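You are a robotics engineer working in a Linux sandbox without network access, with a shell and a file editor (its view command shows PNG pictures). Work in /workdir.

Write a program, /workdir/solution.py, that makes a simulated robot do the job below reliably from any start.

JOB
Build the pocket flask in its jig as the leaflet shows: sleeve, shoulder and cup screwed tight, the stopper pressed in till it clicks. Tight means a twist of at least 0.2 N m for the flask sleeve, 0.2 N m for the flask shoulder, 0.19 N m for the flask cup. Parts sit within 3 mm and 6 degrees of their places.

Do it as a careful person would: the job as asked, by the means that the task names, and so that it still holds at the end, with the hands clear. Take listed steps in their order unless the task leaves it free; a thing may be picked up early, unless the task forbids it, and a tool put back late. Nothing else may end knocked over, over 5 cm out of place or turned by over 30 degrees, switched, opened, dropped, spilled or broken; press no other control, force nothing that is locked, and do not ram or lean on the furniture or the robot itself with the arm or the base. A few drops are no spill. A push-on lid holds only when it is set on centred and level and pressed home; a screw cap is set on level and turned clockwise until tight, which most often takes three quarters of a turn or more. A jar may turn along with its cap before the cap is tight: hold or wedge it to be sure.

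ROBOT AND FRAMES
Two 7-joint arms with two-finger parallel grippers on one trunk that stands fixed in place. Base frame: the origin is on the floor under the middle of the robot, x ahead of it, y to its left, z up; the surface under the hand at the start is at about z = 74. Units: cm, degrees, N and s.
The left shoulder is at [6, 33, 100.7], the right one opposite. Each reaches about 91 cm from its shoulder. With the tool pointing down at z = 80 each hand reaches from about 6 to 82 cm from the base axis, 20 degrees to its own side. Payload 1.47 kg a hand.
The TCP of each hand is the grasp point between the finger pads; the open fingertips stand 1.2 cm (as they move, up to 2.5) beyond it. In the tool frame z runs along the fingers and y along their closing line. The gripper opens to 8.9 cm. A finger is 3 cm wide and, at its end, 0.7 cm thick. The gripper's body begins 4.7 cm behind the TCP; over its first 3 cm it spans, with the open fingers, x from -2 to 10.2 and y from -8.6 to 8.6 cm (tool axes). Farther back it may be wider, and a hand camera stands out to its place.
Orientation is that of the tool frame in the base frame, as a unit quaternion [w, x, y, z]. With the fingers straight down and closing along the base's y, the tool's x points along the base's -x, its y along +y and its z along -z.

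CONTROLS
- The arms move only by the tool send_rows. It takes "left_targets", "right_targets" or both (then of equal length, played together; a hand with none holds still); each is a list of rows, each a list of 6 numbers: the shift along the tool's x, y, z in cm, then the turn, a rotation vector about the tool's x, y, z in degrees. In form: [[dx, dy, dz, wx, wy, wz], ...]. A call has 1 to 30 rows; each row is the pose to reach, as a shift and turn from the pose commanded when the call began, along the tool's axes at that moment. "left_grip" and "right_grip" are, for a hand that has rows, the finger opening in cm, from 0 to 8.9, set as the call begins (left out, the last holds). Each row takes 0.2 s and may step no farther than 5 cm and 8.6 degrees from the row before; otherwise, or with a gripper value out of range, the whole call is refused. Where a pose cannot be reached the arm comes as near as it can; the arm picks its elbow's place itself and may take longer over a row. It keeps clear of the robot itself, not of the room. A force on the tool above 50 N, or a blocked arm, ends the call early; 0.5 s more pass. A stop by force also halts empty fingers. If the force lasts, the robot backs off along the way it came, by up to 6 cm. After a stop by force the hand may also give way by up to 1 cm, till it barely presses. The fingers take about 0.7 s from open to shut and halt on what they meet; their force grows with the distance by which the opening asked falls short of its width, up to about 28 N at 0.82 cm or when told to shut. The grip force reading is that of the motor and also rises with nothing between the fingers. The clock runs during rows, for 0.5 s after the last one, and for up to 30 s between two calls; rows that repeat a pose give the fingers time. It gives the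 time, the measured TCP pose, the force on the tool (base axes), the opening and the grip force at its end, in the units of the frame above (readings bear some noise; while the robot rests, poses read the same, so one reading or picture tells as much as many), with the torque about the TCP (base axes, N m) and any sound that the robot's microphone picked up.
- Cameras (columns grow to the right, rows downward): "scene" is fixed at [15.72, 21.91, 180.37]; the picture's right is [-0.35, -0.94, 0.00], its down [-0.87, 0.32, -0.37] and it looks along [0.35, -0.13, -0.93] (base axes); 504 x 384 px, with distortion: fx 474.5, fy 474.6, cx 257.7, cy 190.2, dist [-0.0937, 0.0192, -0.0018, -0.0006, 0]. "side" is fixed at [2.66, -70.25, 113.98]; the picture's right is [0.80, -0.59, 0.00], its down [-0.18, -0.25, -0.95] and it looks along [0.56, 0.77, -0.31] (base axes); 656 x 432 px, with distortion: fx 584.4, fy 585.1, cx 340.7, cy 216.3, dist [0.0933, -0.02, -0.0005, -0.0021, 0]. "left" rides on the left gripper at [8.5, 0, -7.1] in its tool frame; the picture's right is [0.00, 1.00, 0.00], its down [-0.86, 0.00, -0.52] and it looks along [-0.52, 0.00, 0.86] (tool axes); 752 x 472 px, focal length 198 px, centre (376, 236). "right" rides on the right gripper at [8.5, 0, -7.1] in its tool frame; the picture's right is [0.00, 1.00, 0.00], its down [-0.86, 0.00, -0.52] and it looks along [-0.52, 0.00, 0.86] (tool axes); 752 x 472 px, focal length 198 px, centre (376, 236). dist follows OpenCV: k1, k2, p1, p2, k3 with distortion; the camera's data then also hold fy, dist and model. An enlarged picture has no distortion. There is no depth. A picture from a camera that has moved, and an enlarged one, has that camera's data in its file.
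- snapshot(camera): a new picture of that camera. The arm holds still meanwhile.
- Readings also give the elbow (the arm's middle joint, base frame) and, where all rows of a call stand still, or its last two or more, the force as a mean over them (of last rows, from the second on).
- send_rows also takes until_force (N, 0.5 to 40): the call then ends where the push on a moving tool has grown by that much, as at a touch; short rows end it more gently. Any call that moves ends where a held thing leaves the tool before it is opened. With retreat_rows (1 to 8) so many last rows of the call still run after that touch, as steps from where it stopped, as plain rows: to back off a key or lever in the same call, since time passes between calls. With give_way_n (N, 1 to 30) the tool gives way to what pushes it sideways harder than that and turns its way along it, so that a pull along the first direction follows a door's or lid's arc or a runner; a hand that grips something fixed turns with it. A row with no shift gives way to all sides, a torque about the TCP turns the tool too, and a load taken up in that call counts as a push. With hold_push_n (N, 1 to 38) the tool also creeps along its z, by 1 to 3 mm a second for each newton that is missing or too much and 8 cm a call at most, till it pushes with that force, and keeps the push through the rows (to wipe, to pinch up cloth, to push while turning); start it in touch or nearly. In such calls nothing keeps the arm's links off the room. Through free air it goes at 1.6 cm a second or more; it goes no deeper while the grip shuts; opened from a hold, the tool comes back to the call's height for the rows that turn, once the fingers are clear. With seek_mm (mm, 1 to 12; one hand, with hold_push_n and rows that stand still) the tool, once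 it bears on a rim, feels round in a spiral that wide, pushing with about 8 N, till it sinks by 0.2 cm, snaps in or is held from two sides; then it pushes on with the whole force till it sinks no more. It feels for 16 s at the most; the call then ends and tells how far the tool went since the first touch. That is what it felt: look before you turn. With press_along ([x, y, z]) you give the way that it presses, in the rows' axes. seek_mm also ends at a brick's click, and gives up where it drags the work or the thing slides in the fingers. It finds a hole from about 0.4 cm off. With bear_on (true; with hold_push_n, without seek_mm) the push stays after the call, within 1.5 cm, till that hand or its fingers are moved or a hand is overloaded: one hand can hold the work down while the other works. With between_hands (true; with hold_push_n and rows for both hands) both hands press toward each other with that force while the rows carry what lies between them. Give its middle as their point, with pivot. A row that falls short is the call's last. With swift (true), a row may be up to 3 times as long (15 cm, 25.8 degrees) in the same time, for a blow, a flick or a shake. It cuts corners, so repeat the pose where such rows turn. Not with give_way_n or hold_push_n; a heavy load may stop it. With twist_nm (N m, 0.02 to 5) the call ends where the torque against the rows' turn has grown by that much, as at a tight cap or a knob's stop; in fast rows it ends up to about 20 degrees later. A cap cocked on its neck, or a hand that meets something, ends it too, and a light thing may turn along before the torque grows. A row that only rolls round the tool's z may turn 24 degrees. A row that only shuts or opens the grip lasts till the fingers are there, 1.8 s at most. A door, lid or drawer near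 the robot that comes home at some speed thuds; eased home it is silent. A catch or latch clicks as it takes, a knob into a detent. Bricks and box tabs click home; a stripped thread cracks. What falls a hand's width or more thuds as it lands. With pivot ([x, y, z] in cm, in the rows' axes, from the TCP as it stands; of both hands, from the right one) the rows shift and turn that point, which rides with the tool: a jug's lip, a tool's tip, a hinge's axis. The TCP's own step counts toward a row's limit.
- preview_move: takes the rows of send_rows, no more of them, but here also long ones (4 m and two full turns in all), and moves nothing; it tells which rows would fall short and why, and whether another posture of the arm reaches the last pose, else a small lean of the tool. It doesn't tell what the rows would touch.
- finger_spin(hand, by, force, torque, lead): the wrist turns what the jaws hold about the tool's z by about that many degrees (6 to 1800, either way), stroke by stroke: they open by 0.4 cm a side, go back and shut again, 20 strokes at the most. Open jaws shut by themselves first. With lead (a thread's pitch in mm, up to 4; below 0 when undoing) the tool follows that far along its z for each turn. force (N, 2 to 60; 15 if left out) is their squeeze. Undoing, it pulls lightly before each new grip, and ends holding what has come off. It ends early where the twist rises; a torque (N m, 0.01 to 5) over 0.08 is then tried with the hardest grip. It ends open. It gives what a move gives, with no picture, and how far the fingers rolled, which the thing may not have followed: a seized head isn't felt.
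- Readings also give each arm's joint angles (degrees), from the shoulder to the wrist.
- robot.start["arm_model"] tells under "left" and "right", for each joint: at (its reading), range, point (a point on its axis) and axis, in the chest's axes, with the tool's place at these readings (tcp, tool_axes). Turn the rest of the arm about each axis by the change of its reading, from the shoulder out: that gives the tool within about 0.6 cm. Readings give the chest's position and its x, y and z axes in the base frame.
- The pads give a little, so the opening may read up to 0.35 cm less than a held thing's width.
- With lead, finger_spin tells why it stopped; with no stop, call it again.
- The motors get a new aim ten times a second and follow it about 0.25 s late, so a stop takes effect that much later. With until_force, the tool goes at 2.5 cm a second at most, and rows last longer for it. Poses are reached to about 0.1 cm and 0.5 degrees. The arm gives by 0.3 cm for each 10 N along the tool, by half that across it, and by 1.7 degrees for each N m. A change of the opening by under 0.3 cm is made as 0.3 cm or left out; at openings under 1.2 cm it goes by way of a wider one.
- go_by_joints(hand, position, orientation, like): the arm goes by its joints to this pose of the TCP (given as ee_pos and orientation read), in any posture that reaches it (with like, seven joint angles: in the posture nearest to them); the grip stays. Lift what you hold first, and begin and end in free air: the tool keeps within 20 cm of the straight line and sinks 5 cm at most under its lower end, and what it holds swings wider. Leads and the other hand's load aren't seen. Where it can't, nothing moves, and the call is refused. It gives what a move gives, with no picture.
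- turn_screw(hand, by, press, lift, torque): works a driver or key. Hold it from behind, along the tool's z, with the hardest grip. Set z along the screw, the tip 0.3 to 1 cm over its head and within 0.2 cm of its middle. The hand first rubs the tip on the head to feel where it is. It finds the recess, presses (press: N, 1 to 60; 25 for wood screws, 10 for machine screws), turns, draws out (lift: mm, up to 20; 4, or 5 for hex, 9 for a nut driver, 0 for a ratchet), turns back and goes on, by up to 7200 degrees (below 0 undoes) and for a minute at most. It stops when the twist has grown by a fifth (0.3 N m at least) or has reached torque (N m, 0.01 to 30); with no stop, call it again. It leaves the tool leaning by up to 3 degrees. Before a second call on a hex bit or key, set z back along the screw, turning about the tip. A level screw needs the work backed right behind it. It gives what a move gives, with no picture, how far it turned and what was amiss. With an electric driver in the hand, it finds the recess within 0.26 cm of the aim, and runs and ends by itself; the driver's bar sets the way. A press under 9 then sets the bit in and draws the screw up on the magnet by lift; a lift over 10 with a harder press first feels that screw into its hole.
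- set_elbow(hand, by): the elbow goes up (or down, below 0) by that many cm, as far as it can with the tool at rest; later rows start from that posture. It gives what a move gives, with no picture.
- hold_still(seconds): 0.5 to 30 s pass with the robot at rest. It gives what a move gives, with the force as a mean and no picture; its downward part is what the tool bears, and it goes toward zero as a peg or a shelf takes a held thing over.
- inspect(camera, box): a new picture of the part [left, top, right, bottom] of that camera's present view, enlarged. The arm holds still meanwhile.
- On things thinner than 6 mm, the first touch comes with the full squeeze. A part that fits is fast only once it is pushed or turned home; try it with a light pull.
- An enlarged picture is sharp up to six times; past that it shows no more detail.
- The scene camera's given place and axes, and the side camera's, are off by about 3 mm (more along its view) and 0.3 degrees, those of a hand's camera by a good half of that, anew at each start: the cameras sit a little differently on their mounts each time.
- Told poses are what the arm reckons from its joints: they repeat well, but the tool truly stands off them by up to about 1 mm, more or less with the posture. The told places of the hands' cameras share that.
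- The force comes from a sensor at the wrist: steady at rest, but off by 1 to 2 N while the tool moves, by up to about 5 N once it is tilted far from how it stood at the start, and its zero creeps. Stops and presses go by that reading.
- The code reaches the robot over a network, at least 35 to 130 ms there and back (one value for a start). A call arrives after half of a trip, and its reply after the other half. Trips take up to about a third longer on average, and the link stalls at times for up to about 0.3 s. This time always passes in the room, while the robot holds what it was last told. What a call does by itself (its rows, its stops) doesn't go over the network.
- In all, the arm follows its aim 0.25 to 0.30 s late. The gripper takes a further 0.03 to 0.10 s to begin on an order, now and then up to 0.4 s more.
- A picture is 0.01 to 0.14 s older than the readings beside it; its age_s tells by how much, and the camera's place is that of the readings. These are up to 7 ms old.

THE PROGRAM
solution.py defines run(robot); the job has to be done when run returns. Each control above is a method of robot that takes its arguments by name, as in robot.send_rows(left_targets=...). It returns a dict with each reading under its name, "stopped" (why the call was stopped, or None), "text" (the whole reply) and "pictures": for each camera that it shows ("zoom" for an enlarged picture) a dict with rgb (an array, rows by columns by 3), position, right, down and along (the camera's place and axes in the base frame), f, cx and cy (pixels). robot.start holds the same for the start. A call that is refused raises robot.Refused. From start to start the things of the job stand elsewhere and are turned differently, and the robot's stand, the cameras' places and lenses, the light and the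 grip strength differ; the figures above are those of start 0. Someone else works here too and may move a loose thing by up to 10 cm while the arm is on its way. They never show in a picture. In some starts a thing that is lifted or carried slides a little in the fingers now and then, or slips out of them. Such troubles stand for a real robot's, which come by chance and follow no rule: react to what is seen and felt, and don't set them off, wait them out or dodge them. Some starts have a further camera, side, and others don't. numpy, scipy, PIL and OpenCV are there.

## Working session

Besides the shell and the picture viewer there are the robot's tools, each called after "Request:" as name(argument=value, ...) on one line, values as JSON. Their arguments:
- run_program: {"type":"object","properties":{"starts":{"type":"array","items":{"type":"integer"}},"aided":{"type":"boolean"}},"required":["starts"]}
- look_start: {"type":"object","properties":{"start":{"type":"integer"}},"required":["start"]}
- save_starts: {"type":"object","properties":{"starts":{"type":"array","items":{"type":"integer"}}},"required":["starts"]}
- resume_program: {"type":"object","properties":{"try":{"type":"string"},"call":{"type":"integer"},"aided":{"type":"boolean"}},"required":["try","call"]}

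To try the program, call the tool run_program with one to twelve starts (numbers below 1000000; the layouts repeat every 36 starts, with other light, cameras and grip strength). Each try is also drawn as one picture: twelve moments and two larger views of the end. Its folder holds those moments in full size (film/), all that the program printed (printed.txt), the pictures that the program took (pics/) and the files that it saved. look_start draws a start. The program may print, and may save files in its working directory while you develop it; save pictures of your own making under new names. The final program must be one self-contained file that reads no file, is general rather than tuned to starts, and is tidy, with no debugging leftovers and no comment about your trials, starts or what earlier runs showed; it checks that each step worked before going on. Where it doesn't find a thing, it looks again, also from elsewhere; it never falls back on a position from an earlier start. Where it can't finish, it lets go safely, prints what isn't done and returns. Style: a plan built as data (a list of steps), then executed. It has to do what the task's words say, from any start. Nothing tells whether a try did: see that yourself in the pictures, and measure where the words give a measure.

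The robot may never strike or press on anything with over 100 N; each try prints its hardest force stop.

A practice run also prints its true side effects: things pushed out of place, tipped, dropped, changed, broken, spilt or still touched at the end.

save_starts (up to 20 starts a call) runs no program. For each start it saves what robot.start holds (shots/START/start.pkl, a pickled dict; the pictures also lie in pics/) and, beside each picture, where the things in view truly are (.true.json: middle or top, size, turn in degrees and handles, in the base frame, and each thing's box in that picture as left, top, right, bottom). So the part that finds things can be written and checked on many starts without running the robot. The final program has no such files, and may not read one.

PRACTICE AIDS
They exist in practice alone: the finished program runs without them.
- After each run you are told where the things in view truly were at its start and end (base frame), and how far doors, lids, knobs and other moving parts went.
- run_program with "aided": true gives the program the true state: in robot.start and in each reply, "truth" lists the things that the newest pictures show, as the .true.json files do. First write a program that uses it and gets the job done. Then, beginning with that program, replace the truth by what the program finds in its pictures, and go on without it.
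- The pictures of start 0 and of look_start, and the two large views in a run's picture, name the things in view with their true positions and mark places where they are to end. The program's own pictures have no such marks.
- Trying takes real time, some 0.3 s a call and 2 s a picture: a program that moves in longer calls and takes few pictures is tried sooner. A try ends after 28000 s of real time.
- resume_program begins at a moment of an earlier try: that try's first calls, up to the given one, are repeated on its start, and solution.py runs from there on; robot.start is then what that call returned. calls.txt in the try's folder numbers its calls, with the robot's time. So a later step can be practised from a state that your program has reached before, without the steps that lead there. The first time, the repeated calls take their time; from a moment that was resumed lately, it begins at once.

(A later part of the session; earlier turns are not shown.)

```bash
cd /workdir && cat src/c_fit.py
```

```text
# ---------------------------------------------------------------- measuring in a picture

CAMERA_AT = np.array([8.5, 0.0, -7.1])
CAMERA_AXES = np.array([[0, 1, 0], [-0.8562, 0, -0.5166], [-0.5166, 0, 0.8562]])
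FOCAL, MIDDLE = 198.3, np.array([376.0, 236.0])


def tip_reach(opening):
    """How far the fingertips stand beyond the TCP."""
    return float(np.interp(opening, [2, 3, 4, 5, 6, 7, 8, 8.9], [2.54, 2.52, 2.44, 2.32, 2.15, 1.93, 1.63, 1.26]))


def hand_boxes(opening):
    """The gripper as boxes (low corner, high corner) in the tool frame, without the camera."""
    y, tip = opening / 2, tip_reach(opening)
    finger = [((-1.5, y, tip - 4.2), (1.5, y + 0.7, tip)),
              ((-0.7, y, tip - 4.2), (0.7, y + 1.45, tip - 1.0)),
              ((-1.5, y, -4.7), (1.5, y + 2.2, tip - 3.9)),
              ((-0.8, y, tip - 6.5), (0.8, y + 3.6, tip - 5.0)),
              ((-0.8, y, -9.0), (0.8, 5.7 + opening / 2.9, tip - 6.2))]
    other = [((a[0], -b[1], a[2]), (b[0], -a[1], b[2])) for a, b in finger]
    body = [((-2.1, -5.1, -7.7), (2.1, 5.1, -4.7)), ((-2.9, -5.1, -11.0), (2.9, 5.1, -7.7)),
            ((-5.8, -1.8, -11.7), (0, 1.8, -7.9))]
    return np.array(finger + other + body, float)


def sample(image, uv, outside=0):
    uv = np.asarray(uv, np.float32)
    return cv2.remap(image, uv[..., 0], uv[..., 1], cv2.INTER_LINEAR, borderValue=outside)


class Picture:
    """A picture from a hand's camera, with the pose of that hand."""

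    def __init__(self, shot, tcp, opening, mount=CAMERA_AT):
        axes = np.array([shot["right"], shot["down"], shot["along"]], float)
        self.axes = Rotation.from_matrix(axes).as_matrix()
        self.tool = Pose(np.array(tcp, float), self.axes.T @ CAMERA_AXES)
        self.eye = self.tool(mount)
        self.rgb, self.f, self.middle = shot["rgb"], shot["f"], np.array([shot["cx"], shot["cy"]])
        self.opening = opening
        self._slopes = {}

    def project(self, points):
        local = (points - self.eye) @ self.axes.T
        return self.middle + self.f * local[..., :2] / np.maximum(local[..., 2:], 0.1)

    def shows(self, points):
        """Which points lie within the frame and not behind the hand."""
        uv = self.project(points)
        inside = ((uv > 4) & (uv < np.array(self.rgb.shape[1::-1]) - 5)).all(-1)
        ray = self.tool.inverse(points) - CAMERA_AT
        ray = np.where(np.abs(ray) < 1e-6, 1e-6, ray)
        for low, high in hand_boxes(self.opening):
            a, b = (low - 0.1 - CAMERA_AT) / ray, (high + 0.1 - CAMERA_AT) / ray
            inside &= np.minimum(a, b).max(-1) > np.minimum(np.maximum(a, b).min(-1), 1)
        return inside

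    def slopes(self, blur):
        """Colour gradients along columns and rows, on a scale that favours neither dark nor light."""
        if blur not in self._slopes:
            level = np.log(cv2.GaussianBlur(self.rgb.astype(np.float32), (0, 0), blur) + 25)
            self._slopes[blur] = [cv2.Sobel(level, cv2.CV_32F, dx, 1 - dx, scale=blur / 8) for dx in (1, 0)]
        return self._slopes[blur]

    def edge_strength(self, uv, normals, blur):
        """The gradient across edges with these normals, less what runs along them."""
        gx, gy = (sample(g, uv) for g in self.slopes(blur))
        nx, ny = normals[..., :1], normals[..., 1:]
        across, along = np.linalg.norm(gx * nx + gy * ny, axis=-1), np.linalg.norm(gx * ny - gy * nx, axis=-1)
        return np.maximum(across - 1.5 * along, 0)

    def outline(self, shape, pose, others=(), gap=0.15):
        """The shape's edge points that show (in its frame), with their normals in the picture."""
        points, ways = shape.edges(pose.inverse(self.eye), gap)
        shown = self.shows(pose(points))
        for other, place in others:
            shown &= ~other.hides(place.inverse(pose(points)), place.inverse(self.eye))
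        points, ways = points[shown], ways[shown]
        along = unit(self.project(pose(points + 0.01 * ways)) - self.project(pose(points)))
        return points, along[:, ::-1] * [1, -1]


@dataclass
class Fit:
    pose: Pose
    match: float            # share of the expected edges that were found in their place


def search(picture, shape, pose, shifts, turns=((0, 0, 0),), step=0.1, others=()):
    """The best of these shifts and turns (about the shape's middle) of a pose, and its score."""
    middle = shape.middle(pose)
    blur = max(1.0, round(step * picture.f / np.linalg.norm(middle - picture.eye)) / 2)
    best, best_score = pose, 0.0
    for vector in turns:
        turned = pose.turned(vector, middle)
        points, normals = picture.outline(shape, turned, others, gap=0.3)
        if len(points) < 12:
            continue
        strength = picture.edge_strength(picture.project(turned(points) + shifts[:, None]), normals, blur)
        scores = (strength / (strength + 0.04)).mean(1)
        if scores.max() > best_score:
            best, best_score = turned.shifted(shifts[scores.argmax()]), float(scores.max())
    return best, best_score


def refine(pictures, shape, pose, slides, pivots=(), others=(), reach=0.14):
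    """Draws a pose onto the edges. Slides and pivots are the ways it may move, each as long as its doubt."""
    slides, pivots = np.reshape(slides, (-1, 3)), np.reshape(pivots, (-1, 3))
    if not shape.lines:
        pivots = pivots - np.outer(pivots @ unit(pose.axis), unit(pose.axis))    # a turn about its axis does not show
    middle = shape.middle(pose)

    def moved(x):
        return pose.turned(x[len(slides):] @ pivots, middle).shifted(x[:len(slides)] @ slides)

    def misses(x):
        at = moved(x)
        return np.concatenate([((picture.project(at(points)) - uv) * normals).sum(1) * scale
                               for picture, points, uv, normals, scale in found])

    x = np.zeros(len(slides) + len(pivots))
    for width in (reach, 0.09, 0.06, 0.05):
        found, expected = [], 0
        for picture in pictures:
            points, normals = picture.outline(shape, moved(x), others)
            if len(points) < 12:
                continue
            scale = np.linalg.norm(middle - picture.eye) / picture.f
            offsets = span(max(width / scale, 2.0) + 0.5, 0.5)
            uv = picture.project(moved(x)(points))
            strength = picture.edge_strength(uv[:, None] + offsets[:, None] * normals[:, None], normals[:, None], 1.0)
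            before, here, after = strength[:, :-2], strength[:, 1:-1], strength[:, 2:]
            peaks = (here >= before) & (here > after) & (here > 0.008)
            rank = peaks * here / (here + 0.02) / (1 + (offsets[1:-1] * scale / width * 1.5) ** 2)
            rows = np.flatnonzero(peaks.any(1))
            k = rank[rows].argmax(1)
            a, b, c = before[rows, k], here[rows, k], after[rows, k]
            offset = offsets[k + 1] + 0.25 * (a - c) / (a - 2 * b + c)
            found.append((picture, points[rows], uv[rows] + offset[:, None] * normals[rows], normals[rows], scale))
            expected += len(points)
        if sum(len(entry[1]) for entry in found) < 12:
            return Fit(pose, 0.0)
        noise = width / 4
        x = least_squares(lambda x: np.r_[misses(x) / noise, x], x, loss="cauchy").x
    return Fit(moved(x), float((np.abs(misses(x)) < 0.03).sum() / expected))


def find_askew(picture, shape, pose, others=()):
    """Fits a shape that is near a pose, but may lean or stand higher or lower."""
    leans = np.concatenate([lean * compass(count) for lean, count in ((0, 1), (8, 8), (16, 8), (24, 12), (34, 16), (44, 16))])
    guess, _ = search(picture, shape, pose, grid((X, 1.5, 0.15), (Y, 1.5, 0.15), (Z, 0.8, 0.2)), leans, 0.17, others)
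    return refine([picture], shape, guess, [X, Y, Z], [5 * X, 5 * Y, 3 * Z], others)


def find_lying(picture, shape, pose, either_way, others=()):
    """Fits a shape that lies near a pose, perhaps with one end propped up."""
    side = unit(np.cross(pose.axis, Z))
    level = laid(shape, np.r_[shape.middle(pose)[:2], BENCH], heading(pose.axis))
    starts = [way.turned(pitch * side, shape.middle(level)).shifted(np.radians(abs(pitch)) * shape.height / 2 * Z)
              for way in [level, shape.flipped(level)][:1 + either_way] for pitch in (0, 5, -5)]
    shifts = grid((level.axis, 3, 0.2), (side, 1.4, 0.14))
    guess, _ = max((search(picture, shape, start, shifts, grid((Z, 12, 3)), 0.2, others) for start in starts),
                   key=lambda found: found[1])
    guess, _ = search(picture, shape, guess, grid((level.axis, 0.3, 0.1), (side, 0.2, 0.05)), grid((Z, 2, 1)), 0.1, others)
    return refine([picture], shape, guess, [X, Y, 0.03 * Z], [3 * Z, 0.3 * side], others)


def grid(*ways):
    """All sums of steps along the given (direction, reach, step)."""
    return np.array([sum(steps) for steps in product(*[np.outer(span(r, s), way) for way, r, s in ways])])
```

```bash
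cd /workdir && cat src/d_bench.py src/e_survey.py
```

```text
# ---------------------------------------------------------------- room for the hand

LEAFLET_SLOPE, LEAFLET_HEIGHT = np.radians(58), 27.0
PLATE = 0.8                 # the thickness of the plates under the jig and the stands
CELL = 0.2                  # the bench is mapped in cells of this size, as far as the arms reach
CELLS = np.stack(np.meshgrid(np.arange(22, 98, CELL), np.arange(-62, 74, CELL), BENCH, indexing="ij"), -1)[:, :, 0]


def box_points(low, high, gap):
    """Points along the twelve edges of a box."""
    points = []
    for corner in product(*zip(low, high)):
        for k in np.flatnonzero(corner == low):
            count = int((high[k] - low[k]) / gap) + 2
            points.append(corner + np.outer(np.linspace(0, high[k] - low[k], count), np.eye(3)[k]))
    return np.concatenate(points)


def hand_balls(opening):
    """The hand, its camera and the wrist as rows of x, y, z and radius in the tool frame."""
    boxes = list(hand_boxes(opening)) + [np.array([(6.9, -1.3, -9.5), (10.2, 1.3, -6.4)])]
    edges = np.concatenate([box_points(low, high, 0.8 if high[2] > 0 else 3.0) for low, high in boxes])
    edges = np.unique(edges.round(2), axis=0)
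    round_ones = [(6.5, 0, -9.8, 0.9), (4.5, 0, -11.3, 0.9), (0, 0, -15, 5), (0, 0, -20, 5.5), (0, 0, -24.7, 7.5)]
    return np.r_[np.c_[edges, np.zeros(len(edges))], round_ones]


def load_balls(shape, grasp):
    """A held part, in the same form."""
    heights = np.linspace(0, shape.height, int(shape.height / 3) + 2)
    points = grasp([shape.radius * outward + z * Z for outward in compass(12) for z in heights])
    return np.c_[points, np.zeros(len(points))]


@dataclass
class Bench:
    """What is known to stand where."""
    things: dict = field(default_factory=dict)      # shape: pose
    wall: float = np.inf    # y of the wall on the left
    rack: float = -np.inf   # y at which the tall things on the right begin
    leaflet: float = np.inf     # x of the leaflet's foot
    flat: np.ndarray = None     # over CELLS: how far it is to the plates and to the bench's edge
    shunned: tuple = ()     # stances from which taking a part went wrong

    @property
    def middle(self):
        return self.things[JIG].p[1] if JIG in self.things else 0.0

    @property
    def stack(self):
        """The jig and what stands on it."""
        return [shape for shape in self.things if self.on_jig(shape)]

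    @property
    def top(self):
        return max(shape.top(self.things[shape]) for shape in self.stack)

    def on_jig(self, shape):
        return shape in self.things and np.linalg.norm((self.things[shape].p - self.things[JIG].p)[:2]) < 2.5

    def having(self, things):
        """The bench as it would be with these things at these poses."""
        return replace(self, things={**self.things, **things})

    def without(self, part):
        return replace(self, things={shape: pose for shape, pose in self.things.items() if shape is not part})

    def stands(self, part):
        return part in self.things and self.things[part].axis[2] > 0.7

    def near(self, point, without):
        """The parts that could hide what is at this point."""
        return [(shape, pose) for shape, pose in self.things.items() if shape in PARTS and shape is not without
                and shape.distance(pose.inverse(point)) < 8]

    def within(self, arm, point):
        """Whether a point lies on this arm's side of the bench, so that the other arm is out of its way."""
        return arm.sign * (point[1] - self.middle) > -9

    def from_plates(self, points):
        return sample(self.flat, (points[..., 1::-1] - CELLS[0, 0, 1::-1]) / CELL) if self.flat is not None else np.inf

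    def room(self, poses, balls, skip=(), doubt=0.0):
        """For each tool pose, the least distance of the balls from all things but those to skip.

        With doubt, the loose things count as if they might have been moved that far."""
        points = np.array([pose(balls[:, :3]) for pose in poses])
        x, y, z = points[..., 0], points[..., 1], points[..., 2] - BENCH
        gaps = [self.wall - 1.5 - y, np.maximum(y - self.rack, z - 21),
                np.maximum((self.leaflet - x) * np.sin(LEAFLET_SLOPE) + z * np.cos(LEAFLET_SLOPE), z - LEAFLET_HEIGHT),
                np.where(balls[:, 2] < -3, z - 1.2, np.inf),
                np.maximum(self.from_plates(points), 6 * (z - PLATE))]
        for shape, pose in self.things.items():
            if shape not in skip:
                gap = shape.distance(pose.inverse(points))
                if doubt and shape in PARTS and not self.on_jig(shape):
                    gap = np.maximum(gap - doubt, points[..., 2] - shape.top(pose))
                gaps.append(gap)
        return (np.min(gaps, axis=0) - balls[:, 3]).min(1)


# ---------------------------------------------------------------- finding the things on the bench

LAYER = 0.4                 # the room over the bench is mapped in layers this far apart
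ON_BOSS = 1.95              # how high the carrying ring lies on its boss
BORDER = 40                 # cells added round a layer, so that it can be shifted
MAT_BLUE_TO_RED = 1.45


def shows_mat(rgb):
    """Which pixels show the green mat."""
    red, green, blue = cv2.split(cv2.GaussianBlur(rgb.astype(np.float32), (0, 0), 1))
    return green - np.maximum(red, blue) > 0.1 * (green + 15)


def balanced(rgb):
    """The picture without the cast of the light, which the mat tells."""
    mat = rgb[shows_mat(rgb)] + 1.0
    cast = np.median(mat[:, 2] / mat[:, 0]) / MAT_BLUE_TO_RED if len(mat) else 1.0
    return (rgb * cast ** np.array([0.5, 0, -0.5])).astype(np.float32)


def likeness(rgb, colour):
    """How well each pixel agrees with a colour, from 0 to 1; its tint counts more than its brightness."""
    tint = np.log(np.array(colour, np.float32) + 12)
    off = np.log(rgb + 12) - tint
    brighter = off.mean(-1)
    return np.exp(-off.var(-1) / (0.07 + 0.2 * tint.std()) ** 2 - (brighter / 0.9) ** 2)


def edge_field(picture):
    """Edges as vectors along the bench, with their angle doubled so that both sides of an edge agree."""
    field = sum(slope * complex(*axis[:2]) for slope, axis in zip(picture.slopes(0.8), picture.axes))
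    field = (field ** 2).sum(-1)
    field /= np.abs(field) + 0.05 ** 2
    return np.dstack([field.real, field.imag]).astype(np.float32)


class Overview:
    """Pictures from above, laid over each other at each height: only what truly lies at that height agrees."""

    def __init__(self, pictures):
        self.pictures, self.colours = pictures, [balanced(picture.rgb) for picture in pictures]
        rows, columns = np.indices(pictures[0].rgb.shape[:2])
        rays = unit(np.dstack([columns - MIDDLE[0], rows - MIDDLE[1], np.full(rows.shape, FOCAL)]))
        free = pictures[0].shows(pictures[0].eye + 40 * rays @ pictures[0].axes)
        self.weight = (ndimage.binary_erosion(free, iterations=4) * rays[..., 2] ** 3).astype(np.float32)
        self._seen, self._layers = {}, {}

    def flattened(self, images, height):
        """One image for each picture, each as it lies on the cells at this height over the bench."""
        corners = np.float32([(0, 0), (99, 0), (99, 99), (0, 99)])
        for picture, image in zip(self.pictures, images):
            uv = picture.project(CELLS[0, 0] + np.c_[corners[:, ::-1] * CELL, [height] * 4])
            yield cv2.warpPerspective(image, cv2.getPerspectiveTransform(np.float32(uv), corners), CELLS.shape[1::-1])

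    def layer(self, colour, k):
        """How well the k-th layer agrees with a colour, or with None its edges."""
        if colour not in self._seen:
            self._seen[colour] = [np.atleast_3d(likeness(rgb, colour) if colour else edge_field(picture))
                                  * self.weight[..., None] for picture, rgb in zip(self.pictures, self.colours)]
        if (colour, k) not in self._layers:
            weight = sum(self.flattened([self.weight] * len(self.pictures), k * LAYER)) + 0.1
            layer = np.atleast_3d(sum(self.flattened(self._seen[colour], k * LAYER))) / weight[..., None]
            self._layers[colour, k] = np.pad(layer, [(BORDER, BORDER)] * 2 + [(0, 0)]).transpose(2, 0, 1).copy()
        return self._layers[colour, k]

    def agreement(self, colour, points, factors):
        """For each cell, the mean over the points if they are placed there."""
        rows, columns = CELLS.shape[:2]
        total = np.zeros((rows, columns), np.float32)
        for (i, j, k), factor in zip(np.round(points / [CELL, CELL, LAYER]).astype(int) + [BORDER, BORDER, 0], factors):
            for plane, share in zip(self.layer(colour, k), factor):
                total += np.float32(share) * plane[i:i + rows, j:j + columns]
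        return total / max(len(points), 1)

    def score(self, shape, pose):
        """For each cell, how well the pictures show the shape there; the pose is counted from the cell."""
        eye = pose.inverse(500 * Z)
        lowest = shape.top(pose) - 1 if shape.long and not lies(pose) else -1   # steep walls mirror the mat
        points, ways = shape.edges(eye, gap=0.4)
        points, ways, skin = pose(points), ways @ pose.R.T, pose(shape.skin(eye))
        level, skin = (np.abs(ways[:, 2]) < 0.7) & (points[:, 2] > lowest), skin[skin[:, 2] > lowest]
        doubled = 2 * np.arctan2(ways[level, 1], ways[level, 0])
        edges = self.agreement(None, points[level], -np.c_[np.cos(doubled), np.sin(doubled)])
        return np.maximum(edges, 0) * self.agreement(shape.colour, skin, np.ones((len(skin), 1)))

    @cached_property
    def covered(self):
        """The cells at which no picture shows the bare green mat."""
        mats = [shows_mat(rgb) * np.sign(self.weight) for rgb in self.colours]
        return ~patches(np.max(list(self.flattened(mats, 0)), axis=0) > 0.5, 1)


def patches(mask, size):
    """What is left of a mask over the cells where a square of this size fits in."""
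    return cv2.morphologyEx(mask.astype(np.uint8), cv2.MORPH_OPEN, np.ones([int(size / CELL) | 1] * 2, np.uint8)) > 0


def distance_to(mask):
    return (CELL * ndimage.distance_transform_edt(~mask)).astype(np.float32)


def footprint(shape, pose):
    """For each cell, its distance from the shape as seen from above."""
    return shape.distance(pose.inverse(CELLS + (shape.middle(pose)[2] - BENCH) * Z))


def resting_poses(shape, any_way):
    """The ways in which a shape may rest, counted from the point under its middle; the odd ones only with any_way."""
    axes = [turn(yaw * Z) for yaw in range(0, {RING: 360, JIG: 60}.get(shape, 1), 10)]
    if any_way and not shape.long:
        axes += [standing @ turn(180 * X) for standing in axes]
    if shape.long or (any_way and shape.height > 1.5):
        axes += [turn(yaw * Z) @ turn(90 * Y) for yaw in range(0, 180 if shape is SLEEVE else 360, 5 if shape.long else 15)]
    poses = [Pose(-R[:, 2] * shape.height / 2, R) for R in axes]
    return [pose.shifted(shape.top(pose) * Z) for pose in poses]


class Candidates:
    """For each cell, the pose in which a shape is best seen there, and its score."""

    def __init__(self, overview, shape, plates, any_way):
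        self.shape, self.poses = shape, []
        self.scores, self.choice = np.zeros(plates.shape, np.float32), np.zeros(plates.shape, int)
        for pose in resting_poses(shape, any_way):
            if shape in FIXTURES:
                places = [(0, plates)]
            elif pose.axis[2] > 0.7:
                places = [(0, ~plates), (ON_BOSS if shape is RING else PLATE, 0.7 * plates)]
            else:
                places = [(0, ~plates * (1 if shape.long else 0.7))]
            for height, chance in places:
                self.poses.append(pose.shifted(height * Z))
                scores = overview.score(shape, self.poses[-1]) * chance
                self.choice[scores > self.scores] = len(self.poses) - 1
                self.scores = np.maximum(self.scores, scores)

    def best(self):
        cell = np.unravel_index(self.scores.argmax(), self.scores.shape)
        return self.poses[self.choice[cell]].shifted(CELLS[cell])

    def rule_out(self, shape, pose):
        """No two things stand in one place, but for the ring on its boss."""
        if {shape, self.shape} != {RING, BOSS}:
            self.scores[footprint(shape, pose) < self.shape.radius - 1.2] = 0


def read_bench(pictures, known, wanted=None, doubted=()):
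    """Finds the things that are not known, the wanted one however it lies, and the bounds of the bench.

    Doubted are pairs of a shape and a place at which a closer look did not find it."""
    overview, things = Overview(pictures), dict(known)
    x, y, covered = CELLS[..., 0], CELLS[..., 1], overview.covered
    solid = patches(covered, 6.4)
    plates = ndimage.binary_fill_holes(~solid) & solid
    beyond = solid & ~plates    # what is not mat and reaches out of the map
    if JIG not in things:
        jig = Candidates(overview, JIG, plates, False)
        if jig.scores.max() < 0.15:
            raise Trouble("the jig does not show")
        things[JIG] = jig.best()
    ahead, left = (CELLS - things[JIG].p).transpose(2, 0, 1)[:2]
    bench = Bench(things, wall=y[patches(~covered, 4)].max(initial=things[JIG].p[1]),
                  rack=y[beyond & (left < -35) & (np.abs(ahead) < 18)].max(initial=-np.inf),
                  leaflet=x[beyond & (ahead > 12) & (np.abs(left) < 25)].min(initial=np.inf))
    searches = [Candidates(overview, shape, plates, shape is wanted) for shape in FIXTURES + PARTS if shape not in things]
    for candidates in searches:
        candidates.scores *= (distance_to(beyond) > 1.5) & (x < bench.leaflet + 10)
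        for shape, pose in things.items():
            candidates.rule_out(shape, pose)
        for shape, place in doubted:
            if shape is candidates.shape:
                candidates.scores[np.linalg.norm((CELLS - place)[..., :2], axis=-1) < 2 + shape.height / 2] *= 0.7
    while searches:
        surest = max(searches, key=lambda candidates: candidates.scores.max())
        if surest.scores.max() < 0.08:
            break
        searches.remove(surest)
        things[surest.shape] = surest.best()
        for candidates in searches:
            candidates.rule_out(surest.shape, things[surest.shape])
    for shape, pose in things.items():
        if shape in PARTS:
            covered = covered & (footprint(shape, pose) > 0.8)
    bench.flat = distance_to(solid | patches(covered, 1.4))
    return bench
```

```bash
cd /workdir && cat src/f_arm.py src/g_ways.py
```

```text
# ---------------------------------------------------------------- the arms

UPPER_ARM, FOREARM, WRIST_OFFSET, TOOL_LENGTH = 29.77, 35.12, 7.6, 24.7
STRETCH = 64.3              # the wrist's farthest distance from the shoulder
ELBOW_UP = [0, -15, 0, 120, 0, 75, -90]     # a posture of the joints that is far from all their stops


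class Chain:
    """An arm's joints, to foresee where its elbow goes."""

    def __init__(self, model, chest):
        self.at, self.range = np.array(model["at"]), np.array(model["range"])
        self.points, self.axes = np.array(model["point"]) + chest, unit(np.array(model["axis"]))
        self.tool = Pose(np.array(model["tcp"]) + chest, Rotation.from_matrix(np.transpose(model["tool_axes"])).as_matrix())

    def forward(self, joints):
        """The tool's pose, the joints' places and the Jacobian, in which a radian counts as 20 cm."""
        link, points, axes = Pose(np.zeros(3)), [], []
        for point, axis, angle in zip(self.points, self.axes, joints - self.at):
            points.append(link(point))
            axes.append(link.R @ axis)
            link = link @ Pose(np.zeros(3)).turned(axis * angle, point)
        tool, points, axes = link @ self.tool, np.array(points), np.array(axes)
        return tool, points, np.c_[np.cross(axes, tool.p - points), 20 * axes].T

    def track(self, joints, pose):
        """The joints after they have followed the tool to a pose nearby with the least motion."""
        for _ in range(20):
            tool, _, jacobian = self.forward(joints)
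            miss = np.r_[pose.p - tool.p, 20 * cv2.Rodrigues(pose.R @ tool.R.T)[0].ravel()]
            if np.linalg.norm(miss) < 0.02:
                break
            step = np.degrees(jacobian.T @ np.linalg.solve(jacobian @ jacobian.T + np.eye(6), miss))
            joints = joints + step / max(1, np.abs(step).max() / 6)
        return joints

    def swings(self, joints):
        """Other postures for the same tool pose, with the elbow swung to either side."""
        tool, _, jacobian = self.forward(joints)
        for sign in (1, -1):
            swung, way = joints, sign * np.linalg.svd(jacobian)[2][-1]
            for _ in range(7):
                swung = self.track(swung + 14 * way, tool)
                free = np.linalg.svd(self.forward(swung)[2])[2][-1]
                way = free * np.sign(free @ way)
                yield swung


class Arm:
    def __init__(self, robot, side):
        self.robot, self.side = robot, side
        self.sign = 1 if side == "left" else -1
        self.chain = Chain(robot.start["arm_model"][side], robot.start["chest position"])
        self.shoulder = self.chain.points[0]
        self.outermost = abs(self.shoulder[1]) + 2 if side == "left" else np.inf    # for elbow and wrist
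        self.mount, self.axis = CAMERA_AT, None     # the camera in the tool frame; the jig as this arm finds it
        self.reading, self.heard = robot.start, ""
        self.aim = self.pose        # the pose last commanded, from which rows are counted

    def read(self, name):
        return self.reading[f"{self.side}_{name}"]

    @property
    def pose(self):
        w, x, y, z = self.read("orientation")
        return Pose(np.array(self.read("ee_pos")), Rotation.from_quat([x, y, z, w]).as_matrix())

    @property
    def opening(self):
        return self.read("gripper_width")

    @property
    def force(self):
        return np.array(self.reading.get(self.side + "_mean force", self.read("force")))

    @property
    def stance(self):
        """The commanded pose, with its yaw counted as the last joint stands."""
        yaw = heading(self.aim.R[:, 1]) - 90
        tilt = np.degrees(np.arctan2(self.aim.R[2, 0], -self.aim.R[2, 2]))
        middle = heading(self.aim.p - self.shoulder) + 180 + self.sign * self.read("joint angles")[6]
        return Stance(self.aim.p, middle + wrap(yaw - middle), tilt)

    def unwound(self, stance):
        """The same stance with the yaw that the last joint reaches without passing its stop."""
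        middle = heading(stance.p - self.shoulder) + 180
        return Stance(stance.p, middle + wrap(stance.yaw - middle), stance.tilt)

    def posture(self, pose):
        """With the elbow up: the wrist as seen from the shoulder, and the way of the forearm."""
        knuckle = forearm = pose.p - TOOL_LENGTH * pose.axis - self.shoulder
        for _ in range(3):
            wrist = knuckle - WRIST_OFFSET * unit(forearm - (forearm @ pose.axis) * pose.axis)
            length, way = np.linalg.norm(wrist), unit(wrist)
            cosine = (FOREARM ** 2 + length ** 2 - UPPER_ARM ** 2) / (2 * FOREARM * length)
            bend = np.arccos(np.clip(cosine, -1, 1)) + np.radians(12.4)
            forearm = way * np.cos(bend) - unit(Z - way[2] * way) * np.sin(bend)
        return wrist, forearm

    def strain(self, stance):
        """How near the arm comes to a limit of its joints: 0 at ease, 1 or more where it cannot stand so."""
        wrist, forearm = self.posture(stance.pose)
        local = stance.pose.R.T @ forearm
        level_twist = wrap(stance.yaw - heading(stance.p - self.shoulder) - 180)
        twist = level_twist + wrap(heading(local) - level_twist)
        length = np.linalg.norm(wrist)
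        return max(0, 1 + (length - STRETCH) / 2.5, 1 + (23 - length) / 5,
                   1 + (max(abs(twist), abs(level_twist)) - 160) / 30, 1 + (abs(twist - level_twist) - 75) / 30,
                   1 + (20 - angle_between(local, Z)) / 15,
                   1 + (self.sign * (wrist + self.shoulder)[1] - self.outermost - 1.5) / 4)

    def drawn_in(self, stance, limit):
        """The stance, brought toward the shoulder if the wrist would be farther away than the limit."""
        wrist, _ = self.posture(stance.pose)
        excess = np.hypot(*wrist[:2]) - np.sqrt(max(limit ** 2 - wrist[2] ** 2, 0))
        return stance.shifted(-max(excess, 0) * unit(wrist * [1, 1, 0]))

    def ask(self, control, **arguments):
        try:
            reply = getattr(self.robot, control)(**arguments)
        except self.robot.Refused as refusal:
            raise Trouble(str(refusal)) from None
        self.heard += str(reply.get("heard") or "")
        return reply

    def call(self, control, **arguments):
        """Runs a control that leaves the tool at rest."""
        self.reading = self.ask(control, hand=self.side, **arguments)
        self.aim = self.pose

    def take_posture(self, joints, pose=None):
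        """Sets the arm to the posture nearest to these joint angles, with the tool at this pose or where it is."""
        pose = pose or self.pose
        x, y, z, w = Rotation.from_matrix(pose.R).as_quat().tolist()
        with suppress(Trouble):
            self.call("go_by_joints", position=pose.p.tolist(), orientation=[w, x, y, z], like=joints)

    def send(self, poses, grip=None, **options):
        """Plays poses as rows; returns why the call was stopped, if it was."""
        steps = [self.aim.inverse @ pose for pose in poses]
        options[self.side + "_targets"] = [
            np.r_[step.p, Rotation.from_matrix(step.R).as_rotvec(degrees=True)].tolist() for step in steps]
        if grip is not None:
            options[self.side + "_grip"] = float(np.clip(grip, 0, 8.9))
        self.reading = self.ask("send_rows", **options)
        stopped = self.reading["stopped"]
        self.aim, now = poses[-1], self.pose
        astray = stopped or "hold_push_n" in options or np.linalg.norm(now.p - self.aim.p) > 0.3
        trust = 1.0 if astray else 0.25 if np.linalg.norm(self.force) < 3 else 0.0
        twist = Rotation.from_matrix(now.R @ self.aim.R.T).as_rotvec(degrees=True)
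        self.aim = Pose(self.aim.p + trust * (now.p - self.aim.p), turn(trust * twist) @ self.aim.R)
        return stopped

    def line(self, *stops, step=3.6, start=None):
        """Stances in even steps through the stops, from the start or from where the tool stands."""
        stances = [start or self.stance]
        for stop in stops:
            last = np.r_[stances[-1].p, stances[-1].yaw, stances[-1].tilt]
            way = np.r_[stop.p, stop.yaw, stop.tilt] - last
            count = int(np.ceil(max(np.linalg.norm(way[:3]) / step, np.linalg.norm(way[3:]) / 7.5)))
            stances += [Stance(s[:3], *s[3:]) for s in last + np.outer(np.arange(1, count + 1), way) / max(count, 1)]
        return stances[1:] or stances

    def unease(self, joints, poses):
        """Along a way from this posture: 1 or more with the elbow far out, a joint near its stop or two joints in line."""
        worst = []
        for pose in poses:
            joints = self.chain.track(joints, pose)
            elbow, wrist = self.chain.forward(joints)[1][3:5] - self.shoulder
            aside = abs(unit(np.cross(wrist, Z)) @ elbow)
            margin = np.minimum(joints - self.chain.range[:, 0], self.chain.range[:, 1] - joints).min()
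            outward = self.sign * (elbow + self.shoulder)[1] - self.outermost
            worst.append(max(aside / 12, 1 + outward / 3, 1 + (8 - margin) / 30, 1 + (12 - abs(joints[5])) / 20,
                             1 + (35 - np.hypot(joints[1], abs(joints[2]) - 90)) / 30))
        return np.array(worst)

    def ease_elbow(self, poses):
        """Swings the elbow if the way ahead calls for it; tells how many of the poses are then safe to play."""
        joints = np.array(self.read("joint angles"))
        unease = self.unease(joints, poses)
        if unease.max() > 1:
            ways = [(self.unease(swung, [self.aim] + poses), swung) for swung in self.chain.swings(joints)]
            eased, swung = min(ways, key=lambda way: np.maximum(way[0], 0.7).mean() + 3 * max(way[0][:6].max(), 1))
            if np.maximum(eased, 1).mean() < np.maximum(unease, 1).mean() - 0.002 or eased.max() < 1:
                self.take_posture(swung.tolist())
                unease = self.unease(np.array(self.read("joint angles")), poses)
        return max(3, int(np.argmax(np.r_[unease > max(1, unease[0]), True])))

    def follow(self, stances, grip=None, ease=False, **options):
        """Goes through the stances and comes to rest."""
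        poses = [stance.pose for stance in stances]
        while poses:
            count = self.ease_elbow(poses[:28]) if ease else 28
            now, poses = poses[:count], poses[count:]
            stopped = self.send(now + now[-1:] * 2, grip, **options)
            if stopped:
                raise Trouble(stopped)

    def move(self, *stops, step=3.6):
        """Goes straight through stances nearby, turning the short way round."""
        yaw = self.stance.yaw
        self.follow(self.line(*(replace(stop, yaw=yaw + wrap(stop.yaw - yaw)) for stop in stops), step=step))

    def feel(self, goal, force=3.0, step=0.25):
        """Goes slowly to the goal, allowing for how the tool stands off its aim; tells whether it touched."""
        way = goal - self.pose.p
        count = int(np.clip(np.ceil(np.linalg.norm(way) / step), 1, 28))
        poses = [self.aim.shifted(way * (k + 1) / count) for k in range(count)]
        return bool(self.send(poses + poses[-1:] * 2, until_force=force))

    def bear(self, force, rows, **options):
        """Presses straight down and then rests where that has brought the tool."""
        if not self.send([self.aim] * rows, hold_push_n=force, press_along=(self.aim.R.T @ -Z).tolist(), **options):
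            self.take_posture(self.read("joint angles"))

    def grip(self, opening):
        self.send([self.aim] * 4, opening)

    def look(self, point=None, radius=None):
        """A picture from the hand's camera: all it sees, or enlarged round a ball at this point."""
        if point is None:
            shot = self.ask("snapshot", camera=self.side)["pictures"][self.side]
        else:
            local = CAMERA_AXES @ (self.pose.inverse(point) - CAMERA_AT)
            stretch = np.linalg.norm(local) / local[2]
            half = np.clip(FOCAL * radius * stretch / local[2], 40, 235) * MIDDLE / MIDDLE[1]
            middle = np.clip(MIDDLE + FOCAL * local[:2] / local[2], half, 2 * MIDDLE - half)
            box = [int(v) for v in np.r_[middle - half, middle + half]]
            shot = self.ask("inspect", camera=self.side, box=box)["pictures"]["zoom"]
        return Picture(shot, self.pose.p, self.opening, self.mount)


# ---------------------------------------------------------------- choosing how to take and set a part

SIGHT = 5.5                 # how far the hand stands aside so that its camera sees what is under it
NEVER = 100.0               # the cost of a stance that cannot be taken


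@dataclass(eq=False)
class Step:
    part: Shape
    mark: Shape             # what it is centred on
    seat: float             # height of its underside over the bench when it is home
    hold: float             # height on it at which the fingers take it
    twist: float = 0.0      # it is screwed on this tight
    pressed: bool = False   # it is pressed in till it clicks
    early: float = 0.0      # it is let go, or meets its thread, this far above its seat
    soft: bool = False      # it squashes in the grip and slides out at a touch
    wall: float = 0.0       # it is taken by its wall, so that it stays round; the fingers then stand this far apart
    slack: float = 0.27     # how far above its seat it may seem to be and still count as home
    way_round: float = None  # heading of its x axis, where that matters
    most_lean: float = 30   # with the hand leaning further, its camera would not see enough of it

    @property
    def width(self):
        return self.wall or 2 * self.part.radius

    @property
    def offset(self):
        """How far the middle between the fingers lies from the part's axis."""
        return self.part.radius - self.width / 2

    def stance(self, pose, yaw, lean):
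        """Where the hand stands to hold the part at this pose; lean is its tilt when the part is upright."""
        toward_camera = turn(yaw * Z) @ -X
        stance = Stance(np.zeros(3), yaw, wrap(lean + np.degrees(np.arctan2(-pose.axis @ toward_camera, pose.axis[2]))))
        if self.part.long:
            height, beyond = self.hold, 0.8
        else:
            height, beyond = self.hold + 1.1 * abs(np.sin(np.radians(lean))), 0.0
        return stance.shifted(pose([0, 0, height]) + stance.pose.R @ [0, self.offset, beyond - tip_reach(self.width)])


@dataclass
class Way:
    """One way to carry a part from where it is to a goal."""
    cost: float
    arm: Arm = None
    lean: float = 0.0
    pick_yaw: float = 0.0
    put_yaw: float = 0.0
    goal: Pose = None


def yaws_for(pose, lean):
    """The yaws at which the fingers close across the part's axis."""
    return np.array([heading(pose.axis) + 180 * (lean > 0)]) if lies(pose) else np.arange(0, 360, 10.0)


def aside(stance):
    """The stance, moved so that the camera is nearer to being over where the fingers were."""
    return stance.shifted(turn(stance.yaw * Z) @ X * SIGHT)


def stance_costs(bench, arm, stances, opening, skip, lift):
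    """What it costs to work at each of these stances and to rise from it by lift."""
    room = bench.room([stance.pose for stance in stances], hand_balls(opening), skip)
    strain = np.array([max(arm.strain(Stance(stance.p + rise * Z, stance.yaw, share * stance.tilt))
                           for rise, share in [(0, 1), (lift, 1)] + [(lift, 0.5)] * int(abs(stance.tilt) > 45))
                       for stance in stances])
    failures = np.array([sum(np.linalg.norm(stance.p - other.p) < 2 and abs(wrap(stance.yaw - other.yaw, 180)) < 25
                             for other in bench.shunned) for stance in stances])
    return 6 * np.maximum(1.3 - room, 0) ** 2 + 2 * strain ** 2 + 2 * failures + NEVER * ((room < 0.05) | (strain >= 1))


def choose_way(bench, arms, step, goals, skip=(), lift=5.0):
    """The best way to bring the part to one of the goals; it costs NEVER if there is none."""
    pose, best = bench.things[step.part], Way(NEVER)
    if lies(pose):
        leans = [sign * lean for sign in (1, -1) for lean in range(45, 121, 10)]
    elif pose.axis[2] > 0:
        leans = [lean for lean in (0, 8, -8, 15, -15, 22, -22, 30) if lean <= step.most_lean]
    else:
        leans = [145, -145, 135, -135]
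    for arm, lean in product(arms, leans):
        yaws = yaws_for(pose, lean)
        picks = [step.stance(pose, yaw, lean) for yaw in yaws]
        if not bench.within(arm, picks[0].p):
            continue
        rate = 0.02 if lies(pose) else 0.08
        beside = bench.stack if bench.on_jig(step.part) else [step.part]
        first = stance_costs(bench, arm, picks, step.width + 1.6, beside, 5) + rate * abs(picks[0].tilt)
        first += 0.01 * np.linalg.norm(pose.p - arm.shoulder)
        if step.way_round is not None:
            first += NEVER * (np.abs(wrap(yaws - heading(pose.R[:, 0]), 180)) > 35)
        for goal in goals:
            put_yaws = yaws_for(goal, lean)
            puts = [step.stance(goal, yaw, lean) for yaw in put_yaws]
            if first.min() >= best.cost or not -70 < puts[0].tilt < 86 or not bench.within(arm, puts[0].p):
                continue
            second = stance_costs(bench, arm, puts, step.width + 1, [step.part, *skip], lift) + rate * abs(puts[0].tilt)
            turned = wrap(put_yaws - yaws[:, None])
            costs = first[:, None] + second + 0.002 * np.abs(turned)
            if step.way_round is not None:
                costs += NEVER * (np.abs(wrap(turned + heading(pose.R[:, 0]) - step.way_round)) > 5)
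            i, j = np.unravel_index(costs.argmin(), costs.shape)
            if costs[i, j] < best.cost:
                best = Way(costs[i, j], arm, lean, yaws[i], put_yaws[j], goal)
    return best


def way_home(bench, arms, step):
    goal = Pose(bench.things[JIG]([0, 0, step.seat]))
    return choose_way(bench, arms, step, [goal], bench.stack, bench.top + 1.7 - goal.p[2])


def easiest(bench, arms, stances, opening, skip=(), extra=0.0):
    """The cost, the arm and the stance that are the least trouble."""
    costs = np.array([stance_costs(bench, arm, stances, opening, skip, 0) + extra
                      + NEVER * (not bench.within(arm, stances[0].p)) for arm in arms])
    i, j = np.unravel_index(costs.argmin(), costs.shape)
    return costs[i, j], arms[i], stances[j]


def easiest_view(bench, arms, point, side=None):
    """The same for a look at a point from above, with the camera toward the given side of it."""
    views = list(product(range(0, 360, 15), (0, -15), (7, 11)))
    extra = np.array([abs(tilt) / 15 + (above - 7) / 4 + (side is not None and (wrap(yaw + 180 - heading(side)) / 20) ** 2)
                      for yaw, tilt, above in views])
    return easiest(bench, arms, [Stance(point + above * Z, yaw, tilt) for yaw, tilt, above in views], 8.9, extra=extra)


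def free_spots(bench, arms, part, here, radius):
    """A few bare places near here, within easy reach, where a part may be put that takes up this radius."""
    jig = bench.things[JIG].p
    places = jig + grid((X, 19, 2), (Y, 42, 2))
    free = np.min([shape.distance(pose.inverse(places + Z)) for shape, pose in bench.things.items() if shape is not part]
                  + [bench.from_plates(places[None])[0], np.linalg.norm(places - jig, axis=1) - 11,
                     bench.wall - 10 - places[:, 1]], axis=0)
    reach = np.min([np.linalg.norm((places - arm.shoulder)[:, :2], axis=1) for arm in arms], axis=0)
    cost = (np.maximum(radius + 3 - free, 0) + 0.03 * np.linalg.norm(places - here, axis=1)
            + 0.3 * np.maximum(np.abs(reach - 50) - 7, 0) + NEVER * (free < radius + 0.7))
    spots = []
    for k in np.argsort(cost):
        if len(spots) < 5 and all(np.linalg.norm(places[k] - spot) > 7 for spot in spots):
            spots.append(places[k])
    return spots


def way_to_right(bench, arms, step):
    """A way to stand a part up on the bench, else to lay it so that it can be stood up next."""
    part, here = step.part, step.part.middle(bench.things[step.part])
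    way = choose_way(bench, arms, step, [Pose(spot) for spot in free_spots(bench, arms, part, here, part.radius)])
    if way.cost < 5:
        return way
    goals = []
    for spot in free_spots(bench, arms, part, here, np.hypot(part.radius, part.height / 2)):
        arm = min(arms, key=lambda arm: np.linalg.norm(arm.shoulder - spot))
        goals.append(laid(part, spot, heading(spot - arm.shoulder) - 55 * arm.sign))
    other = choose_way(bench, arms, step, goals)
    return other if other.cost + 3 < way.cost else way


def spots_beside(bench, arms, part, margin=0.0):
    """Poses on the bench to which a part that stands may be moved."""
    pose = bench.things[part]
    return [Pose(spot, upright(pose)) for spot in free_spots(bench, arms, part, pose.p, part.radius + margin)]


def way_in_time(bench, arms, step, before):
    """The way home as it will be once the steps before are done, or a way to move the part now if that is easier."""
    later = bench.having({done.part: Pose(bench.things[JIG]([0, 0, done.seat])) for done in before})
    home = replace(way_home(later, arms, step), arm=None)
    if home.cost < 4:
        return home
    way = choose_way(bench, arms, step, [goal for goal in spots_beside(bench, arms, step.part)
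                                         if way_home(later.having({step.part: goal}), arms, step).cost < 4])
    return way if way.cost + 2 < home.cost else home


def in_the_way(bench, part, steps, plan_way):
    """The step of the neighbour without which plan_way(bench) would be much easier, or None."""
    middle = part.middle(bench.things[part])
    costs = [(plan_way(bench.without(step.part)).cost, step) for step in steps
             if step.part is not part and bench.stands(step.part)
             and step.part.distance(bench.things[step.part].inverse(middle)) < 10]
    cost, step = min(costs, key=lambda entry: entry[0], default=(NEVER, None))
    return step if cost + 4 < plan_way(bench).cost else None


def way_back(bench, arm, step, pose):
    """A way to set a part that is held at this pose down on the bench, upright or lying as it is."""
    part, now, ways = step.part, arm.stance, []
    lean = now.tilt - step.stance(pose, now.yaw, 0).tilt
    for spot in free_spots(bench, [arm], part, pose.p, np.hypot(part.radius, part.height / 2 * lies(pose))):
        goal = laid(part, spot, heading(pose.axis)) if lies(pose) else Pose(spot)
        cost, _, stance = easiest(bench, [arm], [step.stance(goal, yaw, lean) for yaw in yaws_for(goal, lean)], step.width + 1.2)
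        ways.append(Way(cost, arm, lean, now.yaw, stance.yaw, goal))
    return min(ways, key=lambda way: way.cost)
```

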